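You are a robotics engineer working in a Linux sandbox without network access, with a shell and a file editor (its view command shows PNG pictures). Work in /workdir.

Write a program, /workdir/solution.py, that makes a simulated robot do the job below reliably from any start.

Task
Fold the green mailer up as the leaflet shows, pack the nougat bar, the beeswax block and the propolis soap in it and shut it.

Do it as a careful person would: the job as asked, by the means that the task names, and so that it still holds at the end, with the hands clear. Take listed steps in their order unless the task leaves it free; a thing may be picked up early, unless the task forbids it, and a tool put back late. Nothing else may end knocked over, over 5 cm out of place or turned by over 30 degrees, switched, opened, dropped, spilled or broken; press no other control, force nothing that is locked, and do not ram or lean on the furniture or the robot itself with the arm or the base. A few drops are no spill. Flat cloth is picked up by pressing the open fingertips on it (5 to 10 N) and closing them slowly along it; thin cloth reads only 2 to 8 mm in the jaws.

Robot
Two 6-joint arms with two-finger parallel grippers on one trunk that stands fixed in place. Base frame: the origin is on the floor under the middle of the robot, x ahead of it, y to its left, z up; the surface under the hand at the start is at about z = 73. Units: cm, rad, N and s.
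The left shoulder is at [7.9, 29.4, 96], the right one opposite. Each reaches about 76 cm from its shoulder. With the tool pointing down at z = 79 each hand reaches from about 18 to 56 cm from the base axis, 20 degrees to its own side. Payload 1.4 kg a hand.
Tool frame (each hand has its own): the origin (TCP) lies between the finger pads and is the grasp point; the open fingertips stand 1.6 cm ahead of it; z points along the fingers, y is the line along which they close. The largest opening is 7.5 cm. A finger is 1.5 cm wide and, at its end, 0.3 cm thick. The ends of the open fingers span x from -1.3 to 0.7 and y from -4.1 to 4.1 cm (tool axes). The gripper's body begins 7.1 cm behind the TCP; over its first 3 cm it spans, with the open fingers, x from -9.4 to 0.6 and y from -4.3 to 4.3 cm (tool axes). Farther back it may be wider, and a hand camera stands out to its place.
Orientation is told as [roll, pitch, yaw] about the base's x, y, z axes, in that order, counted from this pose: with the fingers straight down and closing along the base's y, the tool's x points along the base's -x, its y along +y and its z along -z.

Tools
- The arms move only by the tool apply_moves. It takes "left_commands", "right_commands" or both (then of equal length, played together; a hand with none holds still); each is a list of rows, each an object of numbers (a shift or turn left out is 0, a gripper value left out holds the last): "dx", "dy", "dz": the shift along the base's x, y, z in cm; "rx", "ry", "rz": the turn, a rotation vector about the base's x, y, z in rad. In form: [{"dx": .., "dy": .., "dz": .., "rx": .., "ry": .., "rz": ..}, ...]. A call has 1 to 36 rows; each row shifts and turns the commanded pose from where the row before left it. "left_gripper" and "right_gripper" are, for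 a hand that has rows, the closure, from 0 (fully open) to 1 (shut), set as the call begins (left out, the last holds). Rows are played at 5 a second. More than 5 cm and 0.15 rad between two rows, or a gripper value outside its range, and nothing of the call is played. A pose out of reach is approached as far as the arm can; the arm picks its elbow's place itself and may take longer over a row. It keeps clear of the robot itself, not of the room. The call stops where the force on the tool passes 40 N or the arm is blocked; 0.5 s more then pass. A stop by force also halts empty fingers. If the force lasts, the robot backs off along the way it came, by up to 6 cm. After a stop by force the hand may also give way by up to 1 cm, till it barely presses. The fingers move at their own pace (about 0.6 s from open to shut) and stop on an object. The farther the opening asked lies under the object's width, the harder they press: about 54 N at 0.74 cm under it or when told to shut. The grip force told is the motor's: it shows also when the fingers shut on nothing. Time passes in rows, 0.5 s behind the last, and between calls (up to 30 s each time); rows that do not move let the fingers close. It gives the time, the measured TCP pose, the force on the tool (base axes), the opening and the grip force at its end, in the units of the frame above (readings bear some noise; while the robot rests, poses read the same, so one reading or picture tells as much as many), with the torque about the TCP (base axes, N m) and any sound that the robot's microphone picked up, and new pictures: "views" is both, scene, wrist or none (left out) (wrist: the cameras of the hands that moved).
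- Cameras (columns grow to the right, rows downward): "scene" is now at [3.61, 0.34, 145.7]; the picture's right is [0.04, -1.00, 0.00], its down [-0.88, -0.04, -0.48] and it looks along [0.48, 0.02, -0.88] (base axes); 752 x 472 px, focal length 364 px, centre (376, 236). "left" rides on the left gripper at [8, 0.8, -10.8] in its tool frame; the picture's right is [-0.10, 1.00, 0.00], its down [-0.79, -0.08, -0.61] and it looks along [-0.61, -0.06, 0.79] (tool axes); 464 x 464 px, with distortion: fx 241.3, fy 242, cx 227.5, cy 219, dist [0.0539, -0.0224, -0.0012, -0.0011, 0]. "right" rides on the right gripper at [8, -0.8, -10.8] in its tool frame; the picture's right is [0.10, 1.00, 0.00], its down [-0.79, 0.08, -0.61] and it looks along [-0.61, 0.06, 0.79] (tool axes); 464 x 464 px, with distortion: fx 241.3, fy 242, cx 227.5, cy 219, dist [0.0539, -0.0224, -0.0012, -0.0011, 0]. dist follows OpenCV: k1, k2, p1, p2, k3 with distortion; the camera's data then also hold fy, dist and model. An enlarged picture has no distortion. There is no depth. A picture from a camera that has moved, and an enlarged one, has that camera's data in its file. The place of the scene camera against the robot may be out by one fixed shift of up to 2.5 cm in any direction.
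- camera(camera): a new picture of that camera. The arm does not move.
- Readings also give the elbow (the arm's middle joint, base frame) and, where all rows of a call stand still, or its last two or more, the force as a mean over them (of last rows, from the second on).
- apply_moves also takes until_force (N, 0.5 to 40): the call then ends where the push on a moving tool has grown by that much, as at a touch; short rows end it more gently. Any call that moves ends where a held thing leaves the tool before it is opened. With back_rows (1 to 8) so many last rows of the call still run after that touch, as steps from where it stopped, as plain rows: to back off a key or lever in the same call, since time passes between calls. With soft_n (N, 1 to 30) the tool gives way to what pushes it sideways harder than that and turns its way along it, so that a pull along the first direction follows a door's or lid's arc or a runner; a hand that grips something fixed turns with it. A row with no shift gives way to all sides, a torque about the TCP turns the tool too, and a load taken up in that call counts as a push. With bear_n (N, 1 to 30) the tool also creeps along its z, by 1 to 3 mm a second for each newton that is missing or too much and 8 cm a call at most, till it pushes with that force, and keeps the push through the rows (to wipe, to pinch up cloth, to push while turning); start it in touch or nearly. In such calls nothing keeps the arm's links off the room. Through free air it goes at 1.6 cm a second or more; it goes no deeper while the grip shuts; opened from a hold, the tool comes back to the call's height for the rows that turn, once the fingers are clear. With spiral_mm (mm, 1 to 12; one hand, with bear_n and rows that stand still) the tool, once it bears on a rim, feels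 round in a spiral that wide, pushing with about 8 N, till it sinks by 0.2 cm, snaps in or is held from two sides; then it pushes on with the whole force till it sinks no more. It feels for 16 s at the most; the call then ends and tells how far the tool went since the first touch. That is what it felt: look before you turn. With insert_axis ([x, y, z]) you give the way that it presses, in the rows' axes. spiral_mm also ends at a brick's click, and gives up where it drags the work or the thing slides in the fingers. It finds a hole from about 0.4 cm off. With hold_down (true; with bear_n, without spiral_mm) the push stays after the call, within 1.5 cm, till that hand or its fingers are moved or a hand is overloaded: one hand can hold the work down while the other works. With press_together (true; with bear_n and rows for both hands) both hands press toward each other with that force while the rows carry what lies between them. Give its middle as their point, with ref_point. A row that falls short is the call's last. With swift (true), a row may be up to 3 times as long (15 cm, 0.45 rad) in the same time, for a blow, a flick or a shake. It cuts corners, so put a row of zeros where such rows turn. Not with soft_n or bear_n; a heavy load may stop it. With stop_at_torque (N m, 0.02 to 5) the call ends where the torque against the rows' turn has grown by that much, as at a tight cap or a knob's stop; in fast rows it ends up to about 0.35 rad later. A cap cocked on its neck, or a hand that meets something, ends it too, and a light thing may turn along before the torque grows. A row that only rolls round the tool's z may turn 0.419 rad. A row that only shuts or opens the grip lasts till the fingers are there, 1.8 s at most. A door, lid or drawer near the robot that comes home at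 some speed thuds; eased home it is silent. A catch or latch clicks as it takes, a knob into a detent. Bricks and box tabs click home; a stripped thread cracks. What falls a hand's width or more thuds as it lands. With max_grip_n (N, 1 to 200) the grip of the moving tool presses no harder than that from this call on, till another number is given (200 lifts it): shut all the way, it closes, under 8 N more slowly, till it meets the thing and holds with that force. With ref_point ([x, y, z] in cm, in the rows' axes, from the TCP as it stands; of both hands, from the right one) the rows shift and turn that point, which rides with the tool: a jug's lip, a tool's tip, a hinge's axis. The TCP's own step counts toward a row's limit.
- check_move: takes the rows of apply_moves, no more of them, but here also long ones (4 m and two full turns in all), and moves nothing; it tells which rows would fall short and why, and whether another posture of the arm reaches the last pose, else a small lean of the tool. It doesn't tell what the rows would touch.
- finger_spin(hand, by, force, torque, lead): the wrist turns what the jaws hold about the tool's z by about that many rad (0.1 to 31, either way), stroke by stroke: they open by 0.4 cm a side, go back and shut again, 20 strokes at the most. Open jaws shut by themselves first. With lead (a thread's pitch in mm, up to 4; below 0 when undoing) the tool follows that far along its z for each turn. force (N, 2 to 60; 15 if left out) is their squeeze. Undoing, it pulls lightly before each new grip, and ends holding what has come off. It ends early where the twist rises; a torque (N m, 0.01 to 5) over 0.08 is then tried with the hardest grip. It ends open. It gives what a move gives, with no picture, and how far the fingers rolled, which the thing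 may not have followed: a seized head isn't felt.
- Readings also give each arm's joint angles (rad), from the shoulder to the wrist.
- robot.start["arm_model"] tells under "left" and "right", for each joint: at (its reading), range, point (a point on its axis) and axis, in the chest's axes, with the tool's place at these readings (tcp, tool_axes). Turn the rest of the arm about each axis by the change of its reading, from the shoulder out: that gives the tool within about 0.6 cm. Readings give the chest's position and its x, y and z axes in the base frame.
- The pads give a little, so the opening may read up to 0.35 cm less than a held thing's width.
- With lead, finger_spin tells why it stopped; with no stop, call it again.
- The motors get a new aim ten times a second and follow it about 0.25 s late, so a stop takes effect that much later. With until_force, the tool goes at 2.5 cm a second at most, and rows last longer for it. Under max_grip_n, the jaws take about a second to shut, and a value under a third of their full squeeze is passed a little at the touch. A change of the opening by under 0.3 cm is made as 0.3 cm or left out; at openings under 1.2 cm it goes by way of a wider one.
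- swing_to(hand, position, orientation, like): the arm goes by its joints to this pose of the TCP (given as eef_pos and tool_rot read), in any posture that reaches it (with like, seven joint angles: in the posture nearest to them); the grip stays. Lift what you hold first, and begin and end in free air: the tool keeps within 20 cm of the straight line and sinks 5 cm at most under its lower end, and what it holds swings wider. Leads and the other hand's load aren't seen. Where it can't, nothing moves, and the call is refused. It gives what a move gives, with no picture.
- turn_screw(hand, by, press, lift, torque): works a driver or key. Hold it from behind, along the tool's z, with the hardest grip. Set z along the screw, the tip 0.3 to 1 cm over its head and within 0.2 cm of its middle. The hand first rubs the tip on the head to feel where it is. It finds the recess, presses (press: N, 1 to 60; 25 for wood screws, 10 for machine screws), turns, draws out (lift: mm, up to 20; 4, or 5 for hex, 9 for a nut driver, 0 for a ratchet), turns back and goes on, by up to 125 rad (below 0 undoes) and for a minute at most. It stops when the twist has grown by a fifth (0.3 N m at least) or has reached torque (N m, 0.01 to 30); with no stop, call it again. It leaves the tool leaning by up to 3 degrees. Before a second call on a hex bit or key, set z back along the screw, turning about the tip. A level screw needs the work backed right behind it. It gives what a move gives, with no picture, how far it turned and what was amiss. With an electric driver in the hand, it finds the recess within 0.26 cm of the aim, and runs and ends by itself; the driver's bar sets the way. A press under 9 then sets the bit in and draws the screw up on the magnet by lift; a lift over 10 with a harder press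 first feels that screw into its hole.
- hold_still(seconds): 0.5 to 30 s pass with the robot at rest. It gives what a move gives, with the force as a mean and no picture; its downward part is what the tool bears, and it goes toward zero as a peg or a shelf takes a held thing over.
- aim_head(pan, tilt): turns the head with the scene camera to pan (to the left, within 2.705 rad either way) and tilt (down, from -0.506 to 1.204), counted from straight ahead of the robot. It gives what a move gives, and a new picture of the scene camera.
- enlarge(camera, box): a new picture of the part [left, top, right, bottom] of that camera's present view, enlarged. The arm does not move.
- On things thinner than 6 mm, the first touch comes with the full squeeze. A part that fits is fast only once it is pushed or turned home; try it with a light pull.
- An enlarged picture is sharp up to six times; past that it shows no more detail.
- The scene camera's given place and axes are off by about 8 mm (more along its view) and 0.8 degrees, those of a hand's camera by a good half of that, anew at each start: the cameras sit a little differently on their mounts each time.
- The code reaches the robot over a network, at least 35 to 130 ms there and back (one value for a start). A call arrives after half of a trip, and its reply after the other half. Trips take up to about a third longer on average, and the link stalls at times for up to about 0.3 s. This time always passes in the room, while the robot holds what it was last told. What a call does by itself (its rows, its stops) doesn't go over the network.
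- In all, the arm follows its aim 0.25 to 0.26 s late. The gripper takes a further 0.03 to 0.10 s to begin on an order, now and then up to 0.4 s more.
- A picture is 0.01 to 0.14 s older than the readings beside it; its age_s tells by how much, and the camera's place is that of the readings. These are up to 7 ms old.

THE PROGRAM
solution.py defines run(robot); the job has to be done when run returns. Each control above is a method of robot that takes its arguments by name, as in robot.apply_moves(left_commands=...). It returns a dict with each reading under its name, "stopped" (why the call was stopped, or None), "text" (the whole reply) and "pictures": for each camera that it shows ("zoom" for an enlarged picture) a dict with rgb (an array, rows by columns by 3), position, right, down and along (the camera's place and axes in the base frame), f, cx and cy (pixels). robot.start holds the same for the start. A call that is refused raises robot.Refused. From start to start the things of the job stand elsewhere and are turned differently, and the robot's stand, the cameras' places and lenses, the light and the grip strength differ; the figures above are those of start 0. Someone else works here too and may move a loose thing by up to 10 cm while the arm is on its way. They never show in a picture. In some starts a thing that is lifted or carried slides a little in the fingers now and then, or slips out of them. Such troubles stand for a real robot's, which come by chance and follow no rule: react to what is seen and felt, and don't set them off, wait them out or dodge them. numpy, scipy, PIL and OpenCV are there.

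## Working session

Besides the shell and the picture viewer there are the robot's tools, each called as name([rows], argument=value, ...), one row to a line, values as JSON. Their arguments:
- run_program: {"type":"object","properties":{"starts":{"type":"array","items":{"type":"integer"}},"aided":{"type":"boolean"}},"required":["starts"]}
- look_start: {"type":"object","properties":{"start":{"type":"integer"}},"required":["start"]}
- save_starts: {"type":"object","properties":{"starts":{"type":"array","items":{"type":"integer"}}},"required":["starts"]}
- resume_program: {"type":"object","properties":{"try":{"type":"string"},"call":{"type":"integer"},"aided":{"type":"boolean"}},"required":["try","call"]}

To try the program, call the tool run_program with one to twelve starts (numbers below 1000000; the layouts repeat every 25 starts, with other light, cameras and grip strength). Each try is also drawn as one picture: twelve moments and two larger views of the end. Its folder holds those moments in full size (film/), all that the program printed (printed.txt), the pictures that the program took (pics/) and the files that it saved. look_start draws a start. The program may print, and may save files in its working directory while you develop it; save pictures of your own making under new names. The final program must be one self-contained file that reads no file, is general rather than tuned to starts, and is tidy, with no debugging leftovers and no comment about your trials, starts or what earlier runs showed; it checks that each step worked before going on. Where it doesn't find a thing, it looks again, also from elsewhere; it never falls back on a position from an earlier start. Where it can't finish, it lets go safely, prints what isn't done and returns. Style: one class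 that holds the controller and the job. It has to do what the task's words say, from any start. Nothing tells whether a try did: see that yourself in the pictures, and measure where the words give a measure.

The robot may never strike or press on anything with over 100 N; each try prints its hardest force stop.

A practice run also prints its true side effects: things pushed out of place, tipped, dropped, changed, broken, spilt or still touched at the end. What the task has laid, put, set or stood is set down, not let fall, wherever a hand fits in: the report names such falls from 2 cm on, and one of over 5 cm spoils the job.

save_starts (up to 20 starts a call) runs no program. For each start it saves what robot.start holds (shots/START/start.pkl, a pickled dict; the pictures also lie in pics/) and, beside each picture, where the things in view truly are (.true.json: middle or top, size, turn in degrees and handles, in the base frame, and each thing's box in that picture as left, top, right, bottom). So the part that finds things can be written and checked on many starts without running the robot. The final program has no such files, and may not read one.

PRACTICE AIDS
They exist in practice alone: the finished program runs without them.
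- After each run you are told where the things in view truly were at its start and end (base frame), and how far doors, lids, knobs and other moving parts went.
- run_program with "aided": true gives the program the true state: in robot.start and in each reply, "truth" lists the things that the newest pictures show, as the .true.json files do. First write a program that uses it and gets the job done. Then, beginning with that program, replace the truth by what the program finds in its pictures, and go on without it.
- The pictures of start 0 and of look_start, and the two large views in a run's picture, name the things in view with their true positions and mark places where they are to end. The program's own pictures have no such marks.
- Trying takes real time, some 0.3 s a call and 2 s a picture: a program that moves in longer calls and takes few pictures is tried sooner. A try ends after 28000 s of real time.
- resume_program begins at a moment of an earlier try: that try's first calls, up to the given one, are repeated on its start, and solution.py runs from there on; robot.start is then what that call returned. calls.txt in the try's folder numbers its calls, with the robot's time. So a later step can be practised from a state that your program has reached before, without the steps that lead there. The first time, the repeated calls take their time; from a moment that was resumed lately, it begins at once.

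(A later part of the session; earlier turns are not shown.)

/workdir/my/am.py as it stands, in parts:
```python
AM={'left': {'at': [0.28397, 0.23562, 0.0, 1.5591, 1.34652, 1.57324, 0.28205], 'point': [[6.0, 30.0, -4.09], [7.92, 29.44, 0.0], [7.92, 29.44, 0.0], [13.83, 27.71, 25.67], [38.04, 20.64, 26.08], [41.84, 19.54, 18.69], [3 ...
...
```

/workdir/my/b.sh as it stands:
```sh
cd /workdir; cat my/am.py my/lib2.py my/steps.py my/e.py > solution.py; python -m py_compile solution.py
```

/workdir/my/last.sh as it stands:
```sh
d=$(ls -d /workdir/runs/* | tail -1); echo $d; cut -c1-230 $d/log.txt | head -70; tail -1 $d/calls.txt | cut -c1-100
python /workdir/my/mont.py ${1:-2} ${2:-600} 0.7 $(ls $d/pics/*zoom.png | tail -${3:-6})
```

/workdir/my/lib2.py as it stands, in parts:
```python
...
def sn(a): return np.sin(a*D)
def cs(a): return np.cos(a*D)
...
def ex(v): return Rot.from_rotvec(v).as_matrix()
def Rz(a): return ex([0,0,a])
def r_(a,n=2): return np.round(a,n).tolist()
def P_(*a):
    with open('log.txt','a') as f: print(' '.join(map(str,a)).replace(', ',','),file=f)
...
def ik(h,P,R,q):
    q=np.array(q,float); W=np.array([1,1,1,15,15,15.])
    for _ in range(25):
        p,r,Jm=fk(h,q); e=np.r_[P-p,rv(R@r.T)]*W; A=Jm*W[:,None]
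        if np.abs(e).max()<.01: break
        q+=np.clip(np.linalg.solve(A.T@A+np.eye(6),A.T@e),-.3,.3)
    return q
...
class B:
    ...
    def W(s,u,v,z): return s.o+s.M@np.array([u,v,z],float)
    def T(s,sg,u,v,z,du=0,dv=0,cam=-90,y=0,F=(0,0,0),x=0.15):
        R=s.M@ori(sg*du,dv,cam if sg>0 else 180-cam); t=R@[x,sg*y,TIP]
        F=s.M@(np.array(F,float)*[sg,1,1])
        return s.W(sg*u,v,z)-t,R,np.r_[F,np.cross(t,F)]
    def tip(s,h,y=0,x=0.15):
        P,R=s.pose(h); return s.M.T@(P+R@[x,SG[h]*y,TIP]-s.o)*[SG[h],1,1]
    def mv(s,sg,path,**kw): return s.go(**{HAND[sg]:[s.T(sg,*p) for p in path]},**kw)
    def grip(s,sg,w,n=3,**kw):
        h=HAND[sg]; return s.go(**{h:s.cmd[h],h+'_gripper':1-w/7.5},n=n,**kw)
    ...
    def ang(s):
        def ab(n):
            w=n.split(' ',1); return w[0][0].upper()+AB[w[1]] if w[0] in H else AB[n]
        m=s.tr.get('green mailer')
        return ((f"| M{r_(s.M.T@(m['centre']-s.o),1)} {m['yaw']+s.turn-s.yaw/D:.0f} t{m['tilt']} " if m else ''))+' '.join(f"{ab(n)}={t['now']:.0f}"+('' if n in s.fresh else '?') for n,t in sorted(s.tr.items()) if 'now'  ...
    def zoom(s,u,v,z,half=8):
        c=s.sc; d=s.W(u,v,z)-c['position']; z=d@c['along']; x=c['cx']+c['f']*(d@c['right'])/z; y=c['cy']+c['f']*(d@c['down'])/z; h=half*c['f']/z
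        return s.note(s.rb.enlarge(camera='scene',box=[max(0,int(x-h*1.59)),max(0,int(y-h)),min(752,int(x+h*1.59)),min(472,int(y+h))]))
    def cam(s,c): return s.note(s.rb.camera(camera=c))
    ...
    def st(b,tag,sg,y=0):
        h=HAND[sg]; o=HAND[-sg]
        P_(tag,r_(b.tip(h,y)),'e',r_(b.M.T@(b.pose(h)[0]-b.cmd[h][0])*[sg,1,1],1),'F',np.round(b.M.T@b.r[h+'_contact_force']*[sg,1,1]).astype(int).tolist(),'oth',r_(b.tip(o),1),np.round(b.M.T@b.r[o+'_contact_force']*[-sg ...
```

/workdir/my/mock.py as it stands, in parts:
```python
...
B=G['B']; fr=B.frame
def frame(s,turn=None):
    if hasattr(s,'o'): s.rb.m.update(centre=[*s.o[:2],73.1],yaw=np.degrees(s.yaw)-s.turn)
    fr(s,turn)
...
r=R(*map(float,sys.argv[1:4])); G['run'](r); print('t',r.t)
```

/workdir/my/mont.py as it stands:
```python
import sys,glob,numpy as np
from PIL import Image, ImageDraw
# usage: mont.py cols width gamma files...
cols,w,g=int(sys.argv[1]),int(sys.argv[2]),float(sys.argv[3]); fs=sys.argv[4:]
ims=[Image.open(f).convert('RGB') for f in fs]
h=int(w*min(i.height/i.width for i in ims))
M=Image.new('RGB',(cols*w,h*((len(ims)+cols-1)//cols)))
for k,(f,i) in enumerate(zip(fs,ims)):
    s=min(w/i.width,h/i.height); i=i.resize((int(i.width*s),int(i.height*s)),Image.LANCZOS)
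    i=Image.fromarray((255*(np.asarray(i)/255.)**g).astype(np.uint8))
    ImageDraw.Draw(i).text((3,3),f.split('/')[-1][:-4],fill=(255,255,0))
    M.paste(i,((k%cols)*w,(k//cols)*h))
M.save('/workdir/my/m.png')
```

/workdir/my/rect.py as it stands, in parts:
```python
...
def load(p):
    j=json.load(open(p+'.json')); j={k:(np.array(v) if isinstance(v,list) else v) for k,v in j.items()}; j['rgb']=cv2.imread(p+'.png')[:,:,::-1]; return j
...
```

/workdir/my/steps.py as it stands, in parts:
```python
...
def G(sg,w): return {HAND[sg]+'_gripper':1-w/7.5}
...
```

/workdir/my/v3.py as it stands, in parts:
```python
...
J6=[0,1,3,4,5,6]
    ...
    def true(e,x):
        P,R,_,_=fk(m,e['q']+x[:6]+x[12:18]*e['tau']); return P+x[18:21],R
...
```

```bash
cd /workdir
sed -n 1,25p my/geo.py | cut -c1-400; sed -n 211,214p runs/063*/calls.txt; python - <<'E'
import json
t=json.load(open('/workdir/shots/15/pics/000_scene.true.json'))
t=t if isinstance(t,list) else t.get('things',t)
for x in t:
    if 'mailer' not in x['name'] or 'inside' in x['name']: print(x)
E
```

```text
import numpy as np, cv2
from scipy.spatial.transform import Rotation as Rot
def ex(v): return Rot.from_rotvec(v).as_matrix()
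def mirror(p): return p+[(-x,y) for x,y in p[::-1]]
# flat outline, right half, from the notch round to the middle of the flap
HALF=[(0,-8.35),(.55,-8.5),(.95,-8.9),(1.1,-9.45),(8,-9.45),(8,-9.3),(9.8,-9.2),(12.3,-7.7),(12.3,-5.25),(11.95,-4.9),(8.3,-4.9),(8.3,-4.7),(13.12,-4.8),(13.12,-4.4),(13.82,-4.4),(18.45,-4.1),
(18.45,4.1),(13.82,4.4),(13.12,4.4),(13.12,4.8),(8.3,4.7),(8.3,4.9),(11.95,4.9),(12.3,5.25),(12.3,7.7),(9.8,9.2),(8,9.3),(8,9.45),(7.3,9.45),(7.3,9.65),(7.8,9.72),(8.4,10.05),(9.2,10.7),(10.2,11.95),(11.16,13.65),(11.16,16.6),(7.3,17.95),(7.3,18.42),(6.8,18.42),(6.8,20.4),(6.55,21.4),(6,22.1),(5.3,22.5),(4.5,22.65),(0,22.65)]
OUT=np.array(HALF+[(-x,y) for x,y in HALF[-2:0:-1]])
def project(c,X,dp=np.zeros(6)):
    A=ex(dp[3:])@np.array([c['right'],c['down'],c['along']]).T
    q=(X-c['position']-dp[:3])@A; xy=q[:,:2]/q[:,2:]
    if 'dist' in c:
        k=c['dist']; r2=(xy**2).sum(1,keepdims=True); x,y=xy[:,:1],xy[:,1:]
        xy=xy*(1+k[0]*r2+k[1]*r2**2)+np.c_[2*k[2]*x*y+k[3]*(r2+2*x*x),k[2]*(r2+2*y*y)+2*k[3]*x*y]
    return xy*[c['f'],c.get('fy',c['f'])]+[c['cx'],c['cy']],q[:,2]
211 281.7 s apply_moves
212 281.7 s camera
213 281.8 s enlarge
214 281.9 s check_move
{'name': 'nougat bar', 'centre': [41.9, 25.3, 73.8], 'size': [9.5, 2.7, 1.7], 'yaw': 0.0, 'tilt': 0, 'foot_top_z': [73.0, 74.7], 'box': [180, 278, 197, 326]}
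{'name': 'green mailer inside', 'top': [45.6, -3.8, 73.3], 'size': [12.2, 6.6], 'yaw': -12.0}
{'name': 'beeswax block', 'centre': [56.5, 21.8, 73.8], 'size': [5.6, 3.4, 1.7], 'yaw': 171.0, 'tilt': 0, 'foot_top_z': [73.0, 74.7]}
{'name': 'propolis soap', 'centre': [33.4, -20.3, 73.9], 'size': [5.4, 3.6, 1.8], 'yaw': -162.0, 'tilt': 0, 'foot_top_z': [73.0, 74.8], 'box': [404, 266, 433, 297]}
```

```bash
cd /workdir; cat >> my/steps.py <<'E'
class Sub:
    def __init__(s,b,lam,gam=None): s.b=b; s.a=lam,gam
    def __enter__(s):
        b=s.b; s.old=b.o,b.M; lam,gam=s.a; b.o=b.W(0,4.65,4.94); b.M=b.M@ex([lam*D,0,0])
        if gam is not None: b.o=b.W(0,0,8.97); b.M=b.M@ex([gam*D,0,0])
    def __exit__(s,*a): s.b.o,s.b.M=s.old
def TS(b,lam,sg,*p,gam=None):
    with Sub(b,lam,gam): return b.T(sg,*p)
def pick(b,sg,name,lean=15):
    h=HAND[sg]; t=b.tr[name]; old=b.o,b.M; y=(t['yaw']+90*sg+90)%180-90-90*sg
    b.o=np.r_[t['centre'][:2],73.]; b.M=Rz((y+90*(sg-1))*D); o=(lean,0,0); w=t['size'][1]
    b.mv(sg,[(2.5,0,9,*o),(.5,0,3,*o)],**G(sg,w+2.5)); b.mv(sg,[(-.2,0,.55,*o)],v=1); b.grip(sg,0,7,max_grip_n=4); P_(name,b.r[h+'_width'],b.r[h+'_grasp_force'],r_(b.tip(h)))
    b.mv(sg,[(0,0,7.5,*o)]); b.o,b.M=old; return w
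def put(b,sg,u,v,w,lean=15):
    o=(lean,0,0); b.mv(sg,[(u+13,v-1,7.5,*o),(u,v,7,*o),(u-.2,v,2,*o)]); b.mv(sg,[(u-.2,v,.85,*o)],v=.6); b.st('put',sg); b.grip(sg,w+.5,3,max_grip_n=200)
def pack(b):
    o=(15,0,0); away=[(1,-1,8,*o),(18,-3,12,25,0,0)]
    w=pick(b,-1,'nougat bar'); put(b,-1,0,1,w); b.mv(-1,[(.5,1,3.2,*o)]); b.mv(-1,[(.5,-2,3.2,*o)],**G(-1,1)); b.mv(-1,[(0,-2,.9,*o)]); b.mv(-1,[(0,-.7,.9,*o)],n=4,**G(-1,4.4)); b.grip(-1,3); b.mv(-1,away); b.cam('scene'); b.frame(); P_(r_(b.M.T@(b.tr['nougat bar']['centre']-b.o)))
    for sg,n in ((-1,'beeswax block'),(1,'propolis soap')):
        w=pick(b,sg,n); put(b,sg,3.2,-1,w); b.mv(sg,[(4.5,-1,7,*o),away[1]]); b.cam('scene'); b.frame(); P_(r_(b.M.T@(b.tr[n]['centre']-b.o)),b.tr[n]['tilt'],b.ang())
def wingp(f,s=3.0,a=5.6,du=55,gap=.35,k=0):
    F=k*(0.47*f+5)*D/s
    return (7.21+s*cs(f)+gap*sn(f),-s*sn(f)+gap*cs(f),a,du,0,0,0,(-F*sn(f),-F*cs(f),0))
def flapp(g,r=3.1,u=1,du=45,dv=0,gap=.4,k=0):
    F=k*(0.47*g+5)*D/r; p=np.array([-r*sn(g)+gap*cs(g),8.97+r*cs(g)+gap*sn(g)])
    return (u,*p,du,dv,0,0,(0,-F*cs(min(g,115)),-F*sn(min(g,115))))
def crease(b,lam=-15):
    with Sub(b,lam):
        b.mv(-1,[(17,0,8,60,0,0),(13,0,6.3,68,0,0),(5.4,0,4,68,0,0)],**G(-1,4)); b.grip(-1,0,4,max_grip_n=200); b.st('lid',-1)
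        b.mv(1,[(16,0,9,55,0,0),(14,2.5,6.5,55,0,0),wingp(-25)],**G(1,0))
        b.mv(1,[wingp(f,k=10) for f in (30,60,90,120)],v=1.5); b.st('wing',1); b.mv(1,[wingp(80),wingp(40,3.5),(14,-2,8,55,0,0),(12,1,14,45,0,0),(6,2.5,14,45,0,0),flapp(-25)]); b.st('rel',1)
        for g in ((30,60,90),(115,135),(150,)): b.mv(1,[flapp(x,k=18) for x in g],v=1.5); b.st('flap',1)
        b.mv(1,[flapp(110),flapp(70),flapp(40,4.5),(5,-7,15,45,0,0)]); b.st('rel',1); b.zoom(0,0,4,14)
    with Sub(b,lam,68):
        b.mv(1,[(6,0,8,35,0,0),(2,0,1.6,35,0,0)],**G(1,4)); b.grip(1,0,4); b.st('flappinch',1)
    with Sub(b,lam):
        b.grip(-1,3); b.mv(-1,[(14,0,7,68,0,0)]); b.mv(-1,[(14,2.5,6.5,55,0,0),wingp(-25,a=6.3)],**G(-1,0))
        b.mv(-1,[wingp(f,a=6.3,k=10) for f in (30,60,90,120)],v=1.5); b.st('wing',-1); b.mv(-1,[wingp(80,a=6.3),wingp(40,3.5,a=6.3),(13,-2,8,55,0,0)]); b.st('rel',-1)
    with Sub(b,lam,68):
        b.grip(1,3); b.mv(1,[(6,0,8,35,0,0)])
    with Sub(b,lam): b.mv(1,[(14,-4,12,55,0,0),(13,-2,8,55,0,0)],**G(1,0))
    b.cam('scene'); b.st('creased',1); b.zoom(0,3,7,14)
E
cat > my/e.py <<'E'
def run(robot):
    b=B(robot); b.frame(0)
    b.tr['beeswax block']=dict(centre=[56.5,21.8,73.8],yaw=171,size=[5.6,3.4,1.7])
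    pack(b); b.zoom(0,0,2,12); crease(b)
E
bash my/b.sh; cat my/mock.py | head -40
```

```text
"offline kinematic check: python my/mock.py x y yaw"
import sys,numpy as np,os
os.chdir('/tmp'); 
if os.path.exists('log.txt'): os.remove('log.txt')
G={}; exec(open('/workdir/solution.py').read(),G); fk,ik,AM,J6,H,Rot,ex=[G[k] for k in 'fk ik AM J6 H Rot ex'.split()]
class R:
    mock=1
    def __init__(s,x,y,yaw):
        s.q={h:np.array(AM[h]['at'])[J6] for h in H}; s.p={h:fk(h,s.q[h])[:2] for h in H}; s.m=dict(name='green mailer',centre=[x,y,73.1],yaw=yaw,tilt=0); s.n=0; s.t=0; s.start=s.rep()
    def rep(s):
        r=dict(t=s.t,stopped=None,text='',truth=[s.m],pictures={'scene':dict(position=np.array([3.6,0,146]),along=np.array([.48,0,-.88]),right=np.array([0,-1,0]),down=np.array([-.88,0,-.48]),f=364,cx=376,cy=236)})
        for h in H:
            r[h+'_eef_pos']=s.p[h][0]; r[h+'_tool_rot']=Rot.from_matrix(s.p[h][1]@np.diag([-1,1,-1])).as_euler('xyz'); r[h+'_joint angles']=np.insert(s.q[h],2,0); r[h+'_contact_force']=np.zeros(3); r[h+'_width']=r[h+'_grasp_force']=0
        return r
    def camera(s,**k): return s.rep()
    enlarge=camera
    def apply_moves(s,**k):
        for h in H:
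            worst=(9,0)
            for row in k.get(h+'_commands',[]):
                P=s.p[h][0]+[row[a] for a in('dx','dy','dz')]; Q=ex([row[a] for a in('rx','ry','rz')])@s.p[h][1]; s.p[h]=P,Q
                s.q[h]=ik(h,P,Q,s.q[h]); rg=np.array(AM[h]['range'])[J6]; m=np.minimum(s.q[h]-rg[:,0],rg[:,1]-s.q[h])
                if np.linalg.norm(fk(h,s.q[h])[0]-P)>.2: m[2]=-1
                if m.min()<worst[0]: worst=(m.min(),m.argmin()+1,P.round().tolist())
            if worst[0]<0.12:
                import traceback; print(h,'margin %.0f deg joint %d'%(np.degrees(worst[0]),worst[1]),worst[2],[f'{f.name}:{f.lineno}' for f in traceback.extract_stack()[1:-2]])
        s.t+=.5+.2*max(len(k.get(h+'_commands',[])) for h in H); return s.rep()
B=G['B']; fr=B.frame
def frame(s,turn=None):
    if hasattr(s,'o'): s.rb.m.update(centre=[*s.o[:2],73.1],yaw=np.degrees(s.yaw)-s.turn)
    fr(s,turn)
B.frame=frame; B.A=lambda s,n:np.nan
r=R(*map(float,sys.argv[1:4])); G['run'](r); print('t',r.t)
```

```bash
cd /workdir; python - <<'E'
s=open('/workdir/my/steps.py').read()
s=s.replace("y=(t['yaw']+90*sg+90)%180-90-90*sg","y=-90+sg*(((t['yaw']+90)*sg+140)%180-140)").replace("Rz((y+90*(sg-1))*D)","Rz(y*D)")
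open('/workdir/my/steps.py','w').write(s)
s=open('/workdir/my/mock.py').read()
s=s.replace("truth=[s.m]","truth=[s.m]+[dict(name=n,centre=np.array(c),yaw=y,tilt=0,size=[5,3]) for n,c,y in (('nougat bar',[41.9,25.3,73],0),('beeswax block',[56.5,21.8,73],171),('propolis soap',[33,-20.4,73],-159))]")
open('/workdir/my/mock.py','w').write(s)
E
bash my/b.sh; python my/mock.py 38.8 -.6 -88
```

```text
right margin -6 deg joint 4 [50.0, -7.0, 92.0] ['run:250', 'crease:235', 'mv:62']
t 83.59999999999997
```

```bash
cd /workdir; sed -i 's/def crease(b,lam=-15)/def crease(b,lam=-10)/; s/(12,1,14,45,0,0),(6,2.5,14,45,0,0)/(12,1,13,55,-10,0),(7.5,2.2,13,55,-10,0)/; s/def flapp(g,r=3.1,u=1,du=45,dv=0/def flapp(g,r=3.1,u=1,du=48,dv=0/' my/steps.py; bash my/b.sh; python my/mock.py 38.8 -.6 -88
```

```text
t 83.59999999999997
```

resume_program(try="063_start15", call=213, aided=true)

```text
start 15: the program ran to its end; ended at 377 s after 56 calls; force stops 0; side effects: none; picture: runs/064_start15/film.png
truly, at the start (base frame, cm): green mailer middle [45.6, -4.2, 73.1], turned -12.0 degrees; nougat bar middle [41.9, 25.3, 73.8], turned 0.0 degrees; green mailer inside top [45.6, -3.8, 73.3], turned -12.0 degrees; beeswax block middle [56.5, 21.8, 73.8], turned 171.0 degrees; propolis soap middle [33.4, -20.3, 73.9], turned -162.0 degrees; green mailer left front ear middle [34.4, -8.9, 73.1], turned to -0.0 degrees (shut 90.0, open 0.0); green mailer front wall middle [44.1, -11.0, 73.1], turned to 0.0 degrees (shut 90.0, open 0.0); green mailer left outer wall middle [35.0, -2.0, 73.1], turned to -0.0 degrees (shut 90.0, open 0.0); green mailer left wall top middle [32.3, -1.5, 73.1], turned to -0.0 degrees (shut 90.0, open 0.0); green mailer left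 inner wall middle [29.7, -0.9, 73.1], turned to 0.0 degrees (shut 90.0, open 0.0); green mailer right front ear middle [53.9, -12.9, 73.1], turned to -0.0 degrees (shut 90.0, open 0.0); green mailer left lid wing middle [39.7, 11.4, 73.1], turned to 0.0 degrees (shut 90.0, open 0.0); green mailer left back ear middle [37.2, 4.6, 73.1], turned to 0.0 degrees (shut 90.0, open 0.0); green mailer back wall middle [47.0, 2.8, 73.1], turned to -0.0 degrees (shut 90.0, open 0.0); green mailer right outer wall middle [56.1, -6.3, 73.1], turned to -0.0 degrees (shut 90.0, open 0.0); green mailer right wall top middle [58.8, -6.9, 73.1], turned to -0.0 degrees (shut 90.0, open 0.0)
truly, at the end (base frame, cm): green mailer middle [36.6, -3.4, 73.1], turned -73.0 degrees; nougat bar middle [39.4, -3.4, 74.1], turned -73.0 degrees; green mailer inside top [37.0, -3.3, 73.3], turned -73.0 degrees; beeswax block middle [34.4, -1.8, 74.1], turned 109.0 degrees; propolis soap middle [36.2, -7.0, 74.2], turned -72.0 degrees; green mailer right lid wing middle [44.6, -10.2, 82.4], turned to 18.1 degrees (shut 90.0, open 0.0); green mailer left lid wing middle [39.7, 6.9, 82.3], turned to 1.5 degrees (shut 90.0, open 0.0); green mailer right wall top middle [39.0, -11.1, 78.0], turned to 80.7 degrees (shut 90.0, open 0.0); green mailer right back ear middle [41.6, -10.3, 75.4], turned to 89.4 degrees (shut 90.0, open 0.0); green mailer right outer wall middle [39.1, -11.4, 75.6], turned to 89.5 degrees (shut 90.0, open 0.0); green mailer right inner wall middle [38.9, -10.7, 75.7], turned to 98.4 degrees (shut 90.0, open 0.0); green mailer tuck flap middle [44.1, -1.1, 88.5], turned to 10.8 degrees (shut 90.0, open 0.0); green mailer lid middle [42.4, -1.6, 82.2], turned to -19.4 degrees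 (shut 90.0, open 0.0); green mailer right front ear middle [36.4, -11.9, 75.4], turned to 89.4 degrees (shut 90.0, open 0.0); green mailer left wall top middle [34.2, 4.3, 78.0], turned to 87.7 degrees (shut 90.0, open 0.0); green mailer left back ear middle [36.8, 5.0, 75.4], turned to 89.4 degrees (shut 90.0, open 0.0)
truly, parts that move: green mailer left front ear turns from 90 (shut) to 0 (open) degrees: -0 at the start, -0 to 92.3 on the way, 89.3 at the end; green mailer front wall turns from 90 (shut) to 0 (open) degrees: 0 at the start, 0 to 91.9 on the way, 89.4 at the end; green mailer left outer wall turns from 90 (shut) to 0 (open) degrees: -0 at the start, -0 to 90.5 on the way, 89.4 at the end; green mailer left wall top turns from 90 (shut) to 0 (open) degrees: -0 at the start, -0 to 99.3 on the way, 87.7 at the end; green mailer left inner wall turns from 90 (shut) to 0 (open) degrees: 0 at the start, 0 to 108.9 on the way, 91.5 at the end; green mailer right front ear turns from 90 (shut) to 0 (open) degrees: -0 at the start, -0 to 91.4 on the way, 89.4 at the end; green mailer left lid wing turns from 90 (shut) to 0 (open) degrees: 0 at the start, -2.3 to 1.5 on the way, 1.5 at the end; green mailer left back ear turns from 90 (shut) to 0 (open) degrees: 0 at the start, 0 to 91.7 on the way, 89.4 at the end
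```

```bash
cd /workdir; bash my/last.sh 3 560 3 | sed 's/[LR][bf]e=[0-9]* //g; s/[LR]o=[0-9]* //g'
```

```text
/workdir/runs/064_start15
nougat bar 2.64 7.1 [-0.02,-0.12,0.57]
put [-0.23,0.68,1.12] e [-0.0,-0.3,0.3] F [5,-6,7] oth [14.0,-0.9,11.3] [0,-1,0] | M[0.0,0.0,0.1] 0 t0 B=89 F=89 Li=91 Lt=88 L=-20 Ri=98 Rt=81
[0.66,3.07,1.1]
beeswax block 3.36 7.0 [-0.04,-0.1,0.59]
put [2.77,-1.31,1.0] e [-0.2,-0.3,0.2] F [0,0,2] oth [14.2,-1.1,11.3] [0,-1,0] | M[0.0,0.0,0.1] 0 t0 B=89 F=89 Li=92 Lt=88 L=-19 Ri=98 Rt=81
[-2.09,-1.16,1.1] 0 | M[0.0,0.0,0.1] 0 t0 B=89? F=89? Li=92 Lt=88 L=-19? Ri=98 Rt=81
propolis soap 3.57 7.1 [-0.18,-0.06,0.54]
put [3.04,-1.11,1.06] e [0.0,-0.1,0.2] F [2,-1,6] oth [17.9,-2.7,12.0] [0,1,0] | M[0.0,0.0,0.1] 0 t0 B=89 F=89 Li=92 L=-19 Ri=98 Rt=81
[3.24,-1.03,2.0] 19 | M[0.0,0.0,0.1] 0 t0 B=89? F=89? Li=92 Lt=88 L=-19? Ri=98 Rt=81
lid [5.2,-0.37,4.08] e [-0.2,-0.4,0.1] F [1,0,2] oth [18.2,-8.8,5.7] [0,0,-2] | M[0.1,-4.2,-5.5] 1 t0 B=90 F=89? Li=92 Lt=88 L=-10 Rt=81
wing [7.34,-1.2,5.48] e [1.3,1.5,-0.0] F [12,5,4] oth [5.5,-1.0,4.0] [7,-2,4] | M[-0.4,-4.8,-5.7] 0 t0 B=90 F=89? Li=92 Lt=88 L=-12 Rw=43 Rt=81
rel [1.14,1.47,11.76] e [0.1,-0.2,0.2] F [0,-1,0] oth [5.2,-0.8,4.0] [0,-2,2] | M[0.1,-4.8,-5.7] 0 t0 B=90 F=89 Li=92 Lt=88 L=-12 Rw=18
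flap [0.99,-1.52,9.84] e [-0.0,1.5,0.5] F [1,5,6] oth [5.1,-0.9,4.0] [1,-3,2] | M[0.1,-4.8,-5.8] -1 t0 B=90 F=89 Li=92 Lt=88 L=-11 Rw=18 T=26
flap [1.4,-0.43,7.28] e [0.4,1.9,0.3] F [0,-1,5] oth [5.1,-0.9,4.0] [1,-2,1] | M[0.1,-4.8,-5.8] -1 t0 B=90 F=89? Li=92 Lt=88 L=-11 Rw=18 Rt=81 T=36
flap [1.57,0.18,6.54] e [0.5,1.9,0.1] F [1,-2,5] oth [5.1,-0.9,4.0] [1,-3,2] | M[0.1,-4.8,-5.8] -1 t0 B=90 F=89? Li=92 Lt=88 L=-11 Rw=18 Rt=81 T=34
rel [5.02,-7.08,15.03] e [0.0,-0.1,0.0] F [-1,5,2] oth [5.1,-0.8,4.0] [0,-2,1] | M[0.1,-4.8,-5.7] -1 t0 B=90 F=89 Li=92 Lt=88 L=-12 Rw=18 T=14
flappinch [2.08,-0.3,1.63] e [0.1,-0.3,0.0] F [0,0,2] oth [5.1,-4.8,-1.3] [1,1,2] | M[0.1,-15.1,-1.5] 0 t0 B=90 F=89? Li=92 Lt=88 L=-11 Rw=18 Rt=81 T=11
wing [5.34,-2.57,6.83] e [-0.7,0.2,0.5] F [0,4,0] oth [2.1,-1.6,9.3] [0,0,1] | M[3.0,-5.8,-5.9] 13 t0 B=91 F=89? Li=92 Lt=88 L=-15 Rw=18 Rt=81 T=11
rel [12.91,-2.25,7.86] e [-0.1,-0.2,-0.1] F [0,0,-2] oth [2.1,-1.6,9.3] [0,-1,0] | M[3.0,-5.8,-5.9] 13 t0 B=91 F=89? Lt=88 L=-15 Ri=98 Rw=18 Rt=81 T=11
creased [13.23,4.05,13.31] e [0.2,-0.0,0.2] F [0,0,2] oth [12.9,3.8,13.1] [0,0,0] | M[3.0,-2.1,0.1] 13 t0 B=91? F=89? Lt=88 L=-19 Ri=98 Rw=18 Rt=81 T=11
269 376.5 s enlarge
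```

View /workdir/my/m.png

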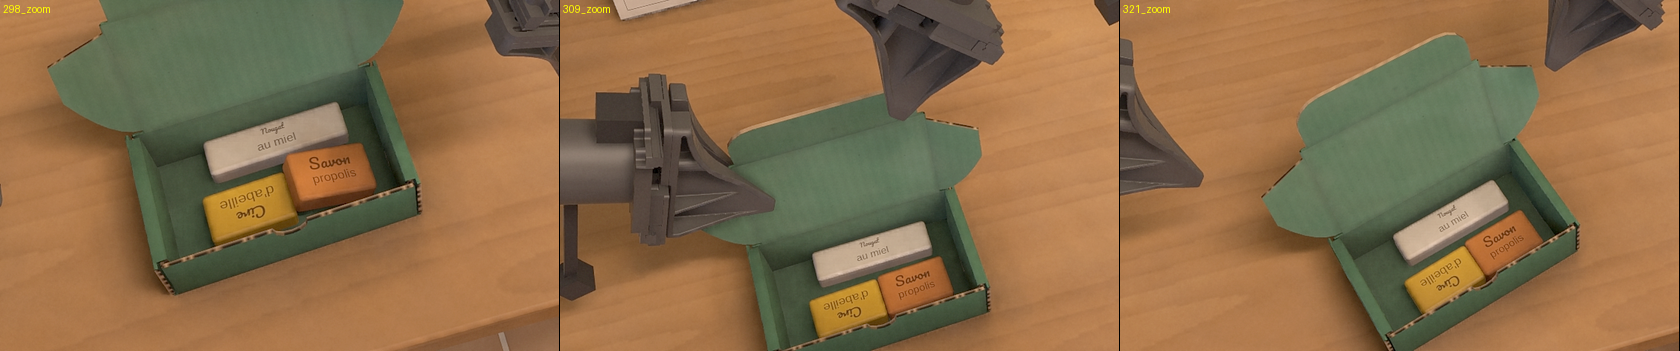

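```bash
cd /workdir
cat > my/e.py <<'E'
def run(robot):
    b=B(robot); b.frame(0)
    for x in (37,39,42):
      b.o[0]=x
      for th in (60,70,80,88):
        q=b.q('right'); out=[]
        for p in [b.T(1,16,0,14,40,0,0)]+[TS(b,-18,1,4.8,0,1.9,th,0,0,gam=g) for g in range(0,161,10)]:
            q=ik('right',p[0],p[1],q); rg=np.array(AM['right']['range'])[J6]; m=np.minimum(q-rg[:,0],rg[:,1]-q); out.append((int(np.degrees(m.min())),int(m.argmin()+1)))
        print(x,th,out[1::2])
    print(np.degrees(rg).round(),np.degrees(q).round())
E
bash my/b.sh; python my/mock.py 38.8 -.6 -88; grep -n enlarge runs/064*/calls.txt | tail -3
```

```text
37 60 [(26, 5), (31, 5), (36, 5), (35, 3), (20, 4), (-15, 4), (-39, 4), (-51, 4), (-57, 4)]
37 70 [(17, 5), (21, 5), (25, 5), (29, 5), (16, 4), (-12, 4), (-33, 4), (-45, 4), (-52, 4)]
37 80 [(8, 5), (11, 5), (14, 5), (16, 5), (12, 4), (-8, 4), (-25, 4), (-36, 4), (-42, 4)]
37 88 [(4, 5), (5, 5), (7, 5), (8, 5), (2, 4), (-7, 4), (-15, 4), (-20, 4), (-22, 4)]
39 60 [(26, 5), (31, 5), (36, 5), (39, 3), (23, 4), (-10, 4), (-34, 4), (-47, 4), (-53, 4)]
39 70 [(17, 5), (20, 5), (24, 5), (28, 5), (20, 4), (-7, 4), (-28, 4), (-41, 4), (-48, 4)]
39 80 [(8, 5), (11, 5), (13, 5), (16, 5), (16, 4), (-4, 4), (-21, 4), (-32, 4), (-39, 4)]
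39 88 [(4, 5), (5, 5), (6, 5), (7, 5), (6, 4), (-3, 4), (-11, 4), (-16, 4), (-18, 4)]
42 60 [(16, 4), (30, 5), (35, 5), (39, 5), (27, 4), (-4, 4), (-28, 4), (-41, 4), (-47, 4)]
42 70 [(17, 5), (20, 5), (23, 5), (27, 5), (25, 4), (-1, 4), (-22, 4), (-35, 4), (-43, 4)]
42 80 [(8, 5), (10, 5), (13, 5), (15, 5), (16, 5), (1, 4), (-14, 4), (-26, 4), (-33, 4)]
42 88 [(3, 5), (4, 5), (5, 5), (6, 5), (7, 5), (2, 4), (-5, 4), (-10, 4), (-13, 6)]
[[-148.  173.]
 [ -88.  118.]
 [   2.  175.]
 [ -88.   88.]
 [   2.  178.]
 [-118.  118.]] [   9.   72.  108. -101.    9. -131.]
t 0
247:247 340.1 s enlarge
257:257 358.2 s enlarge
269:269 376.5 s enlarge
```

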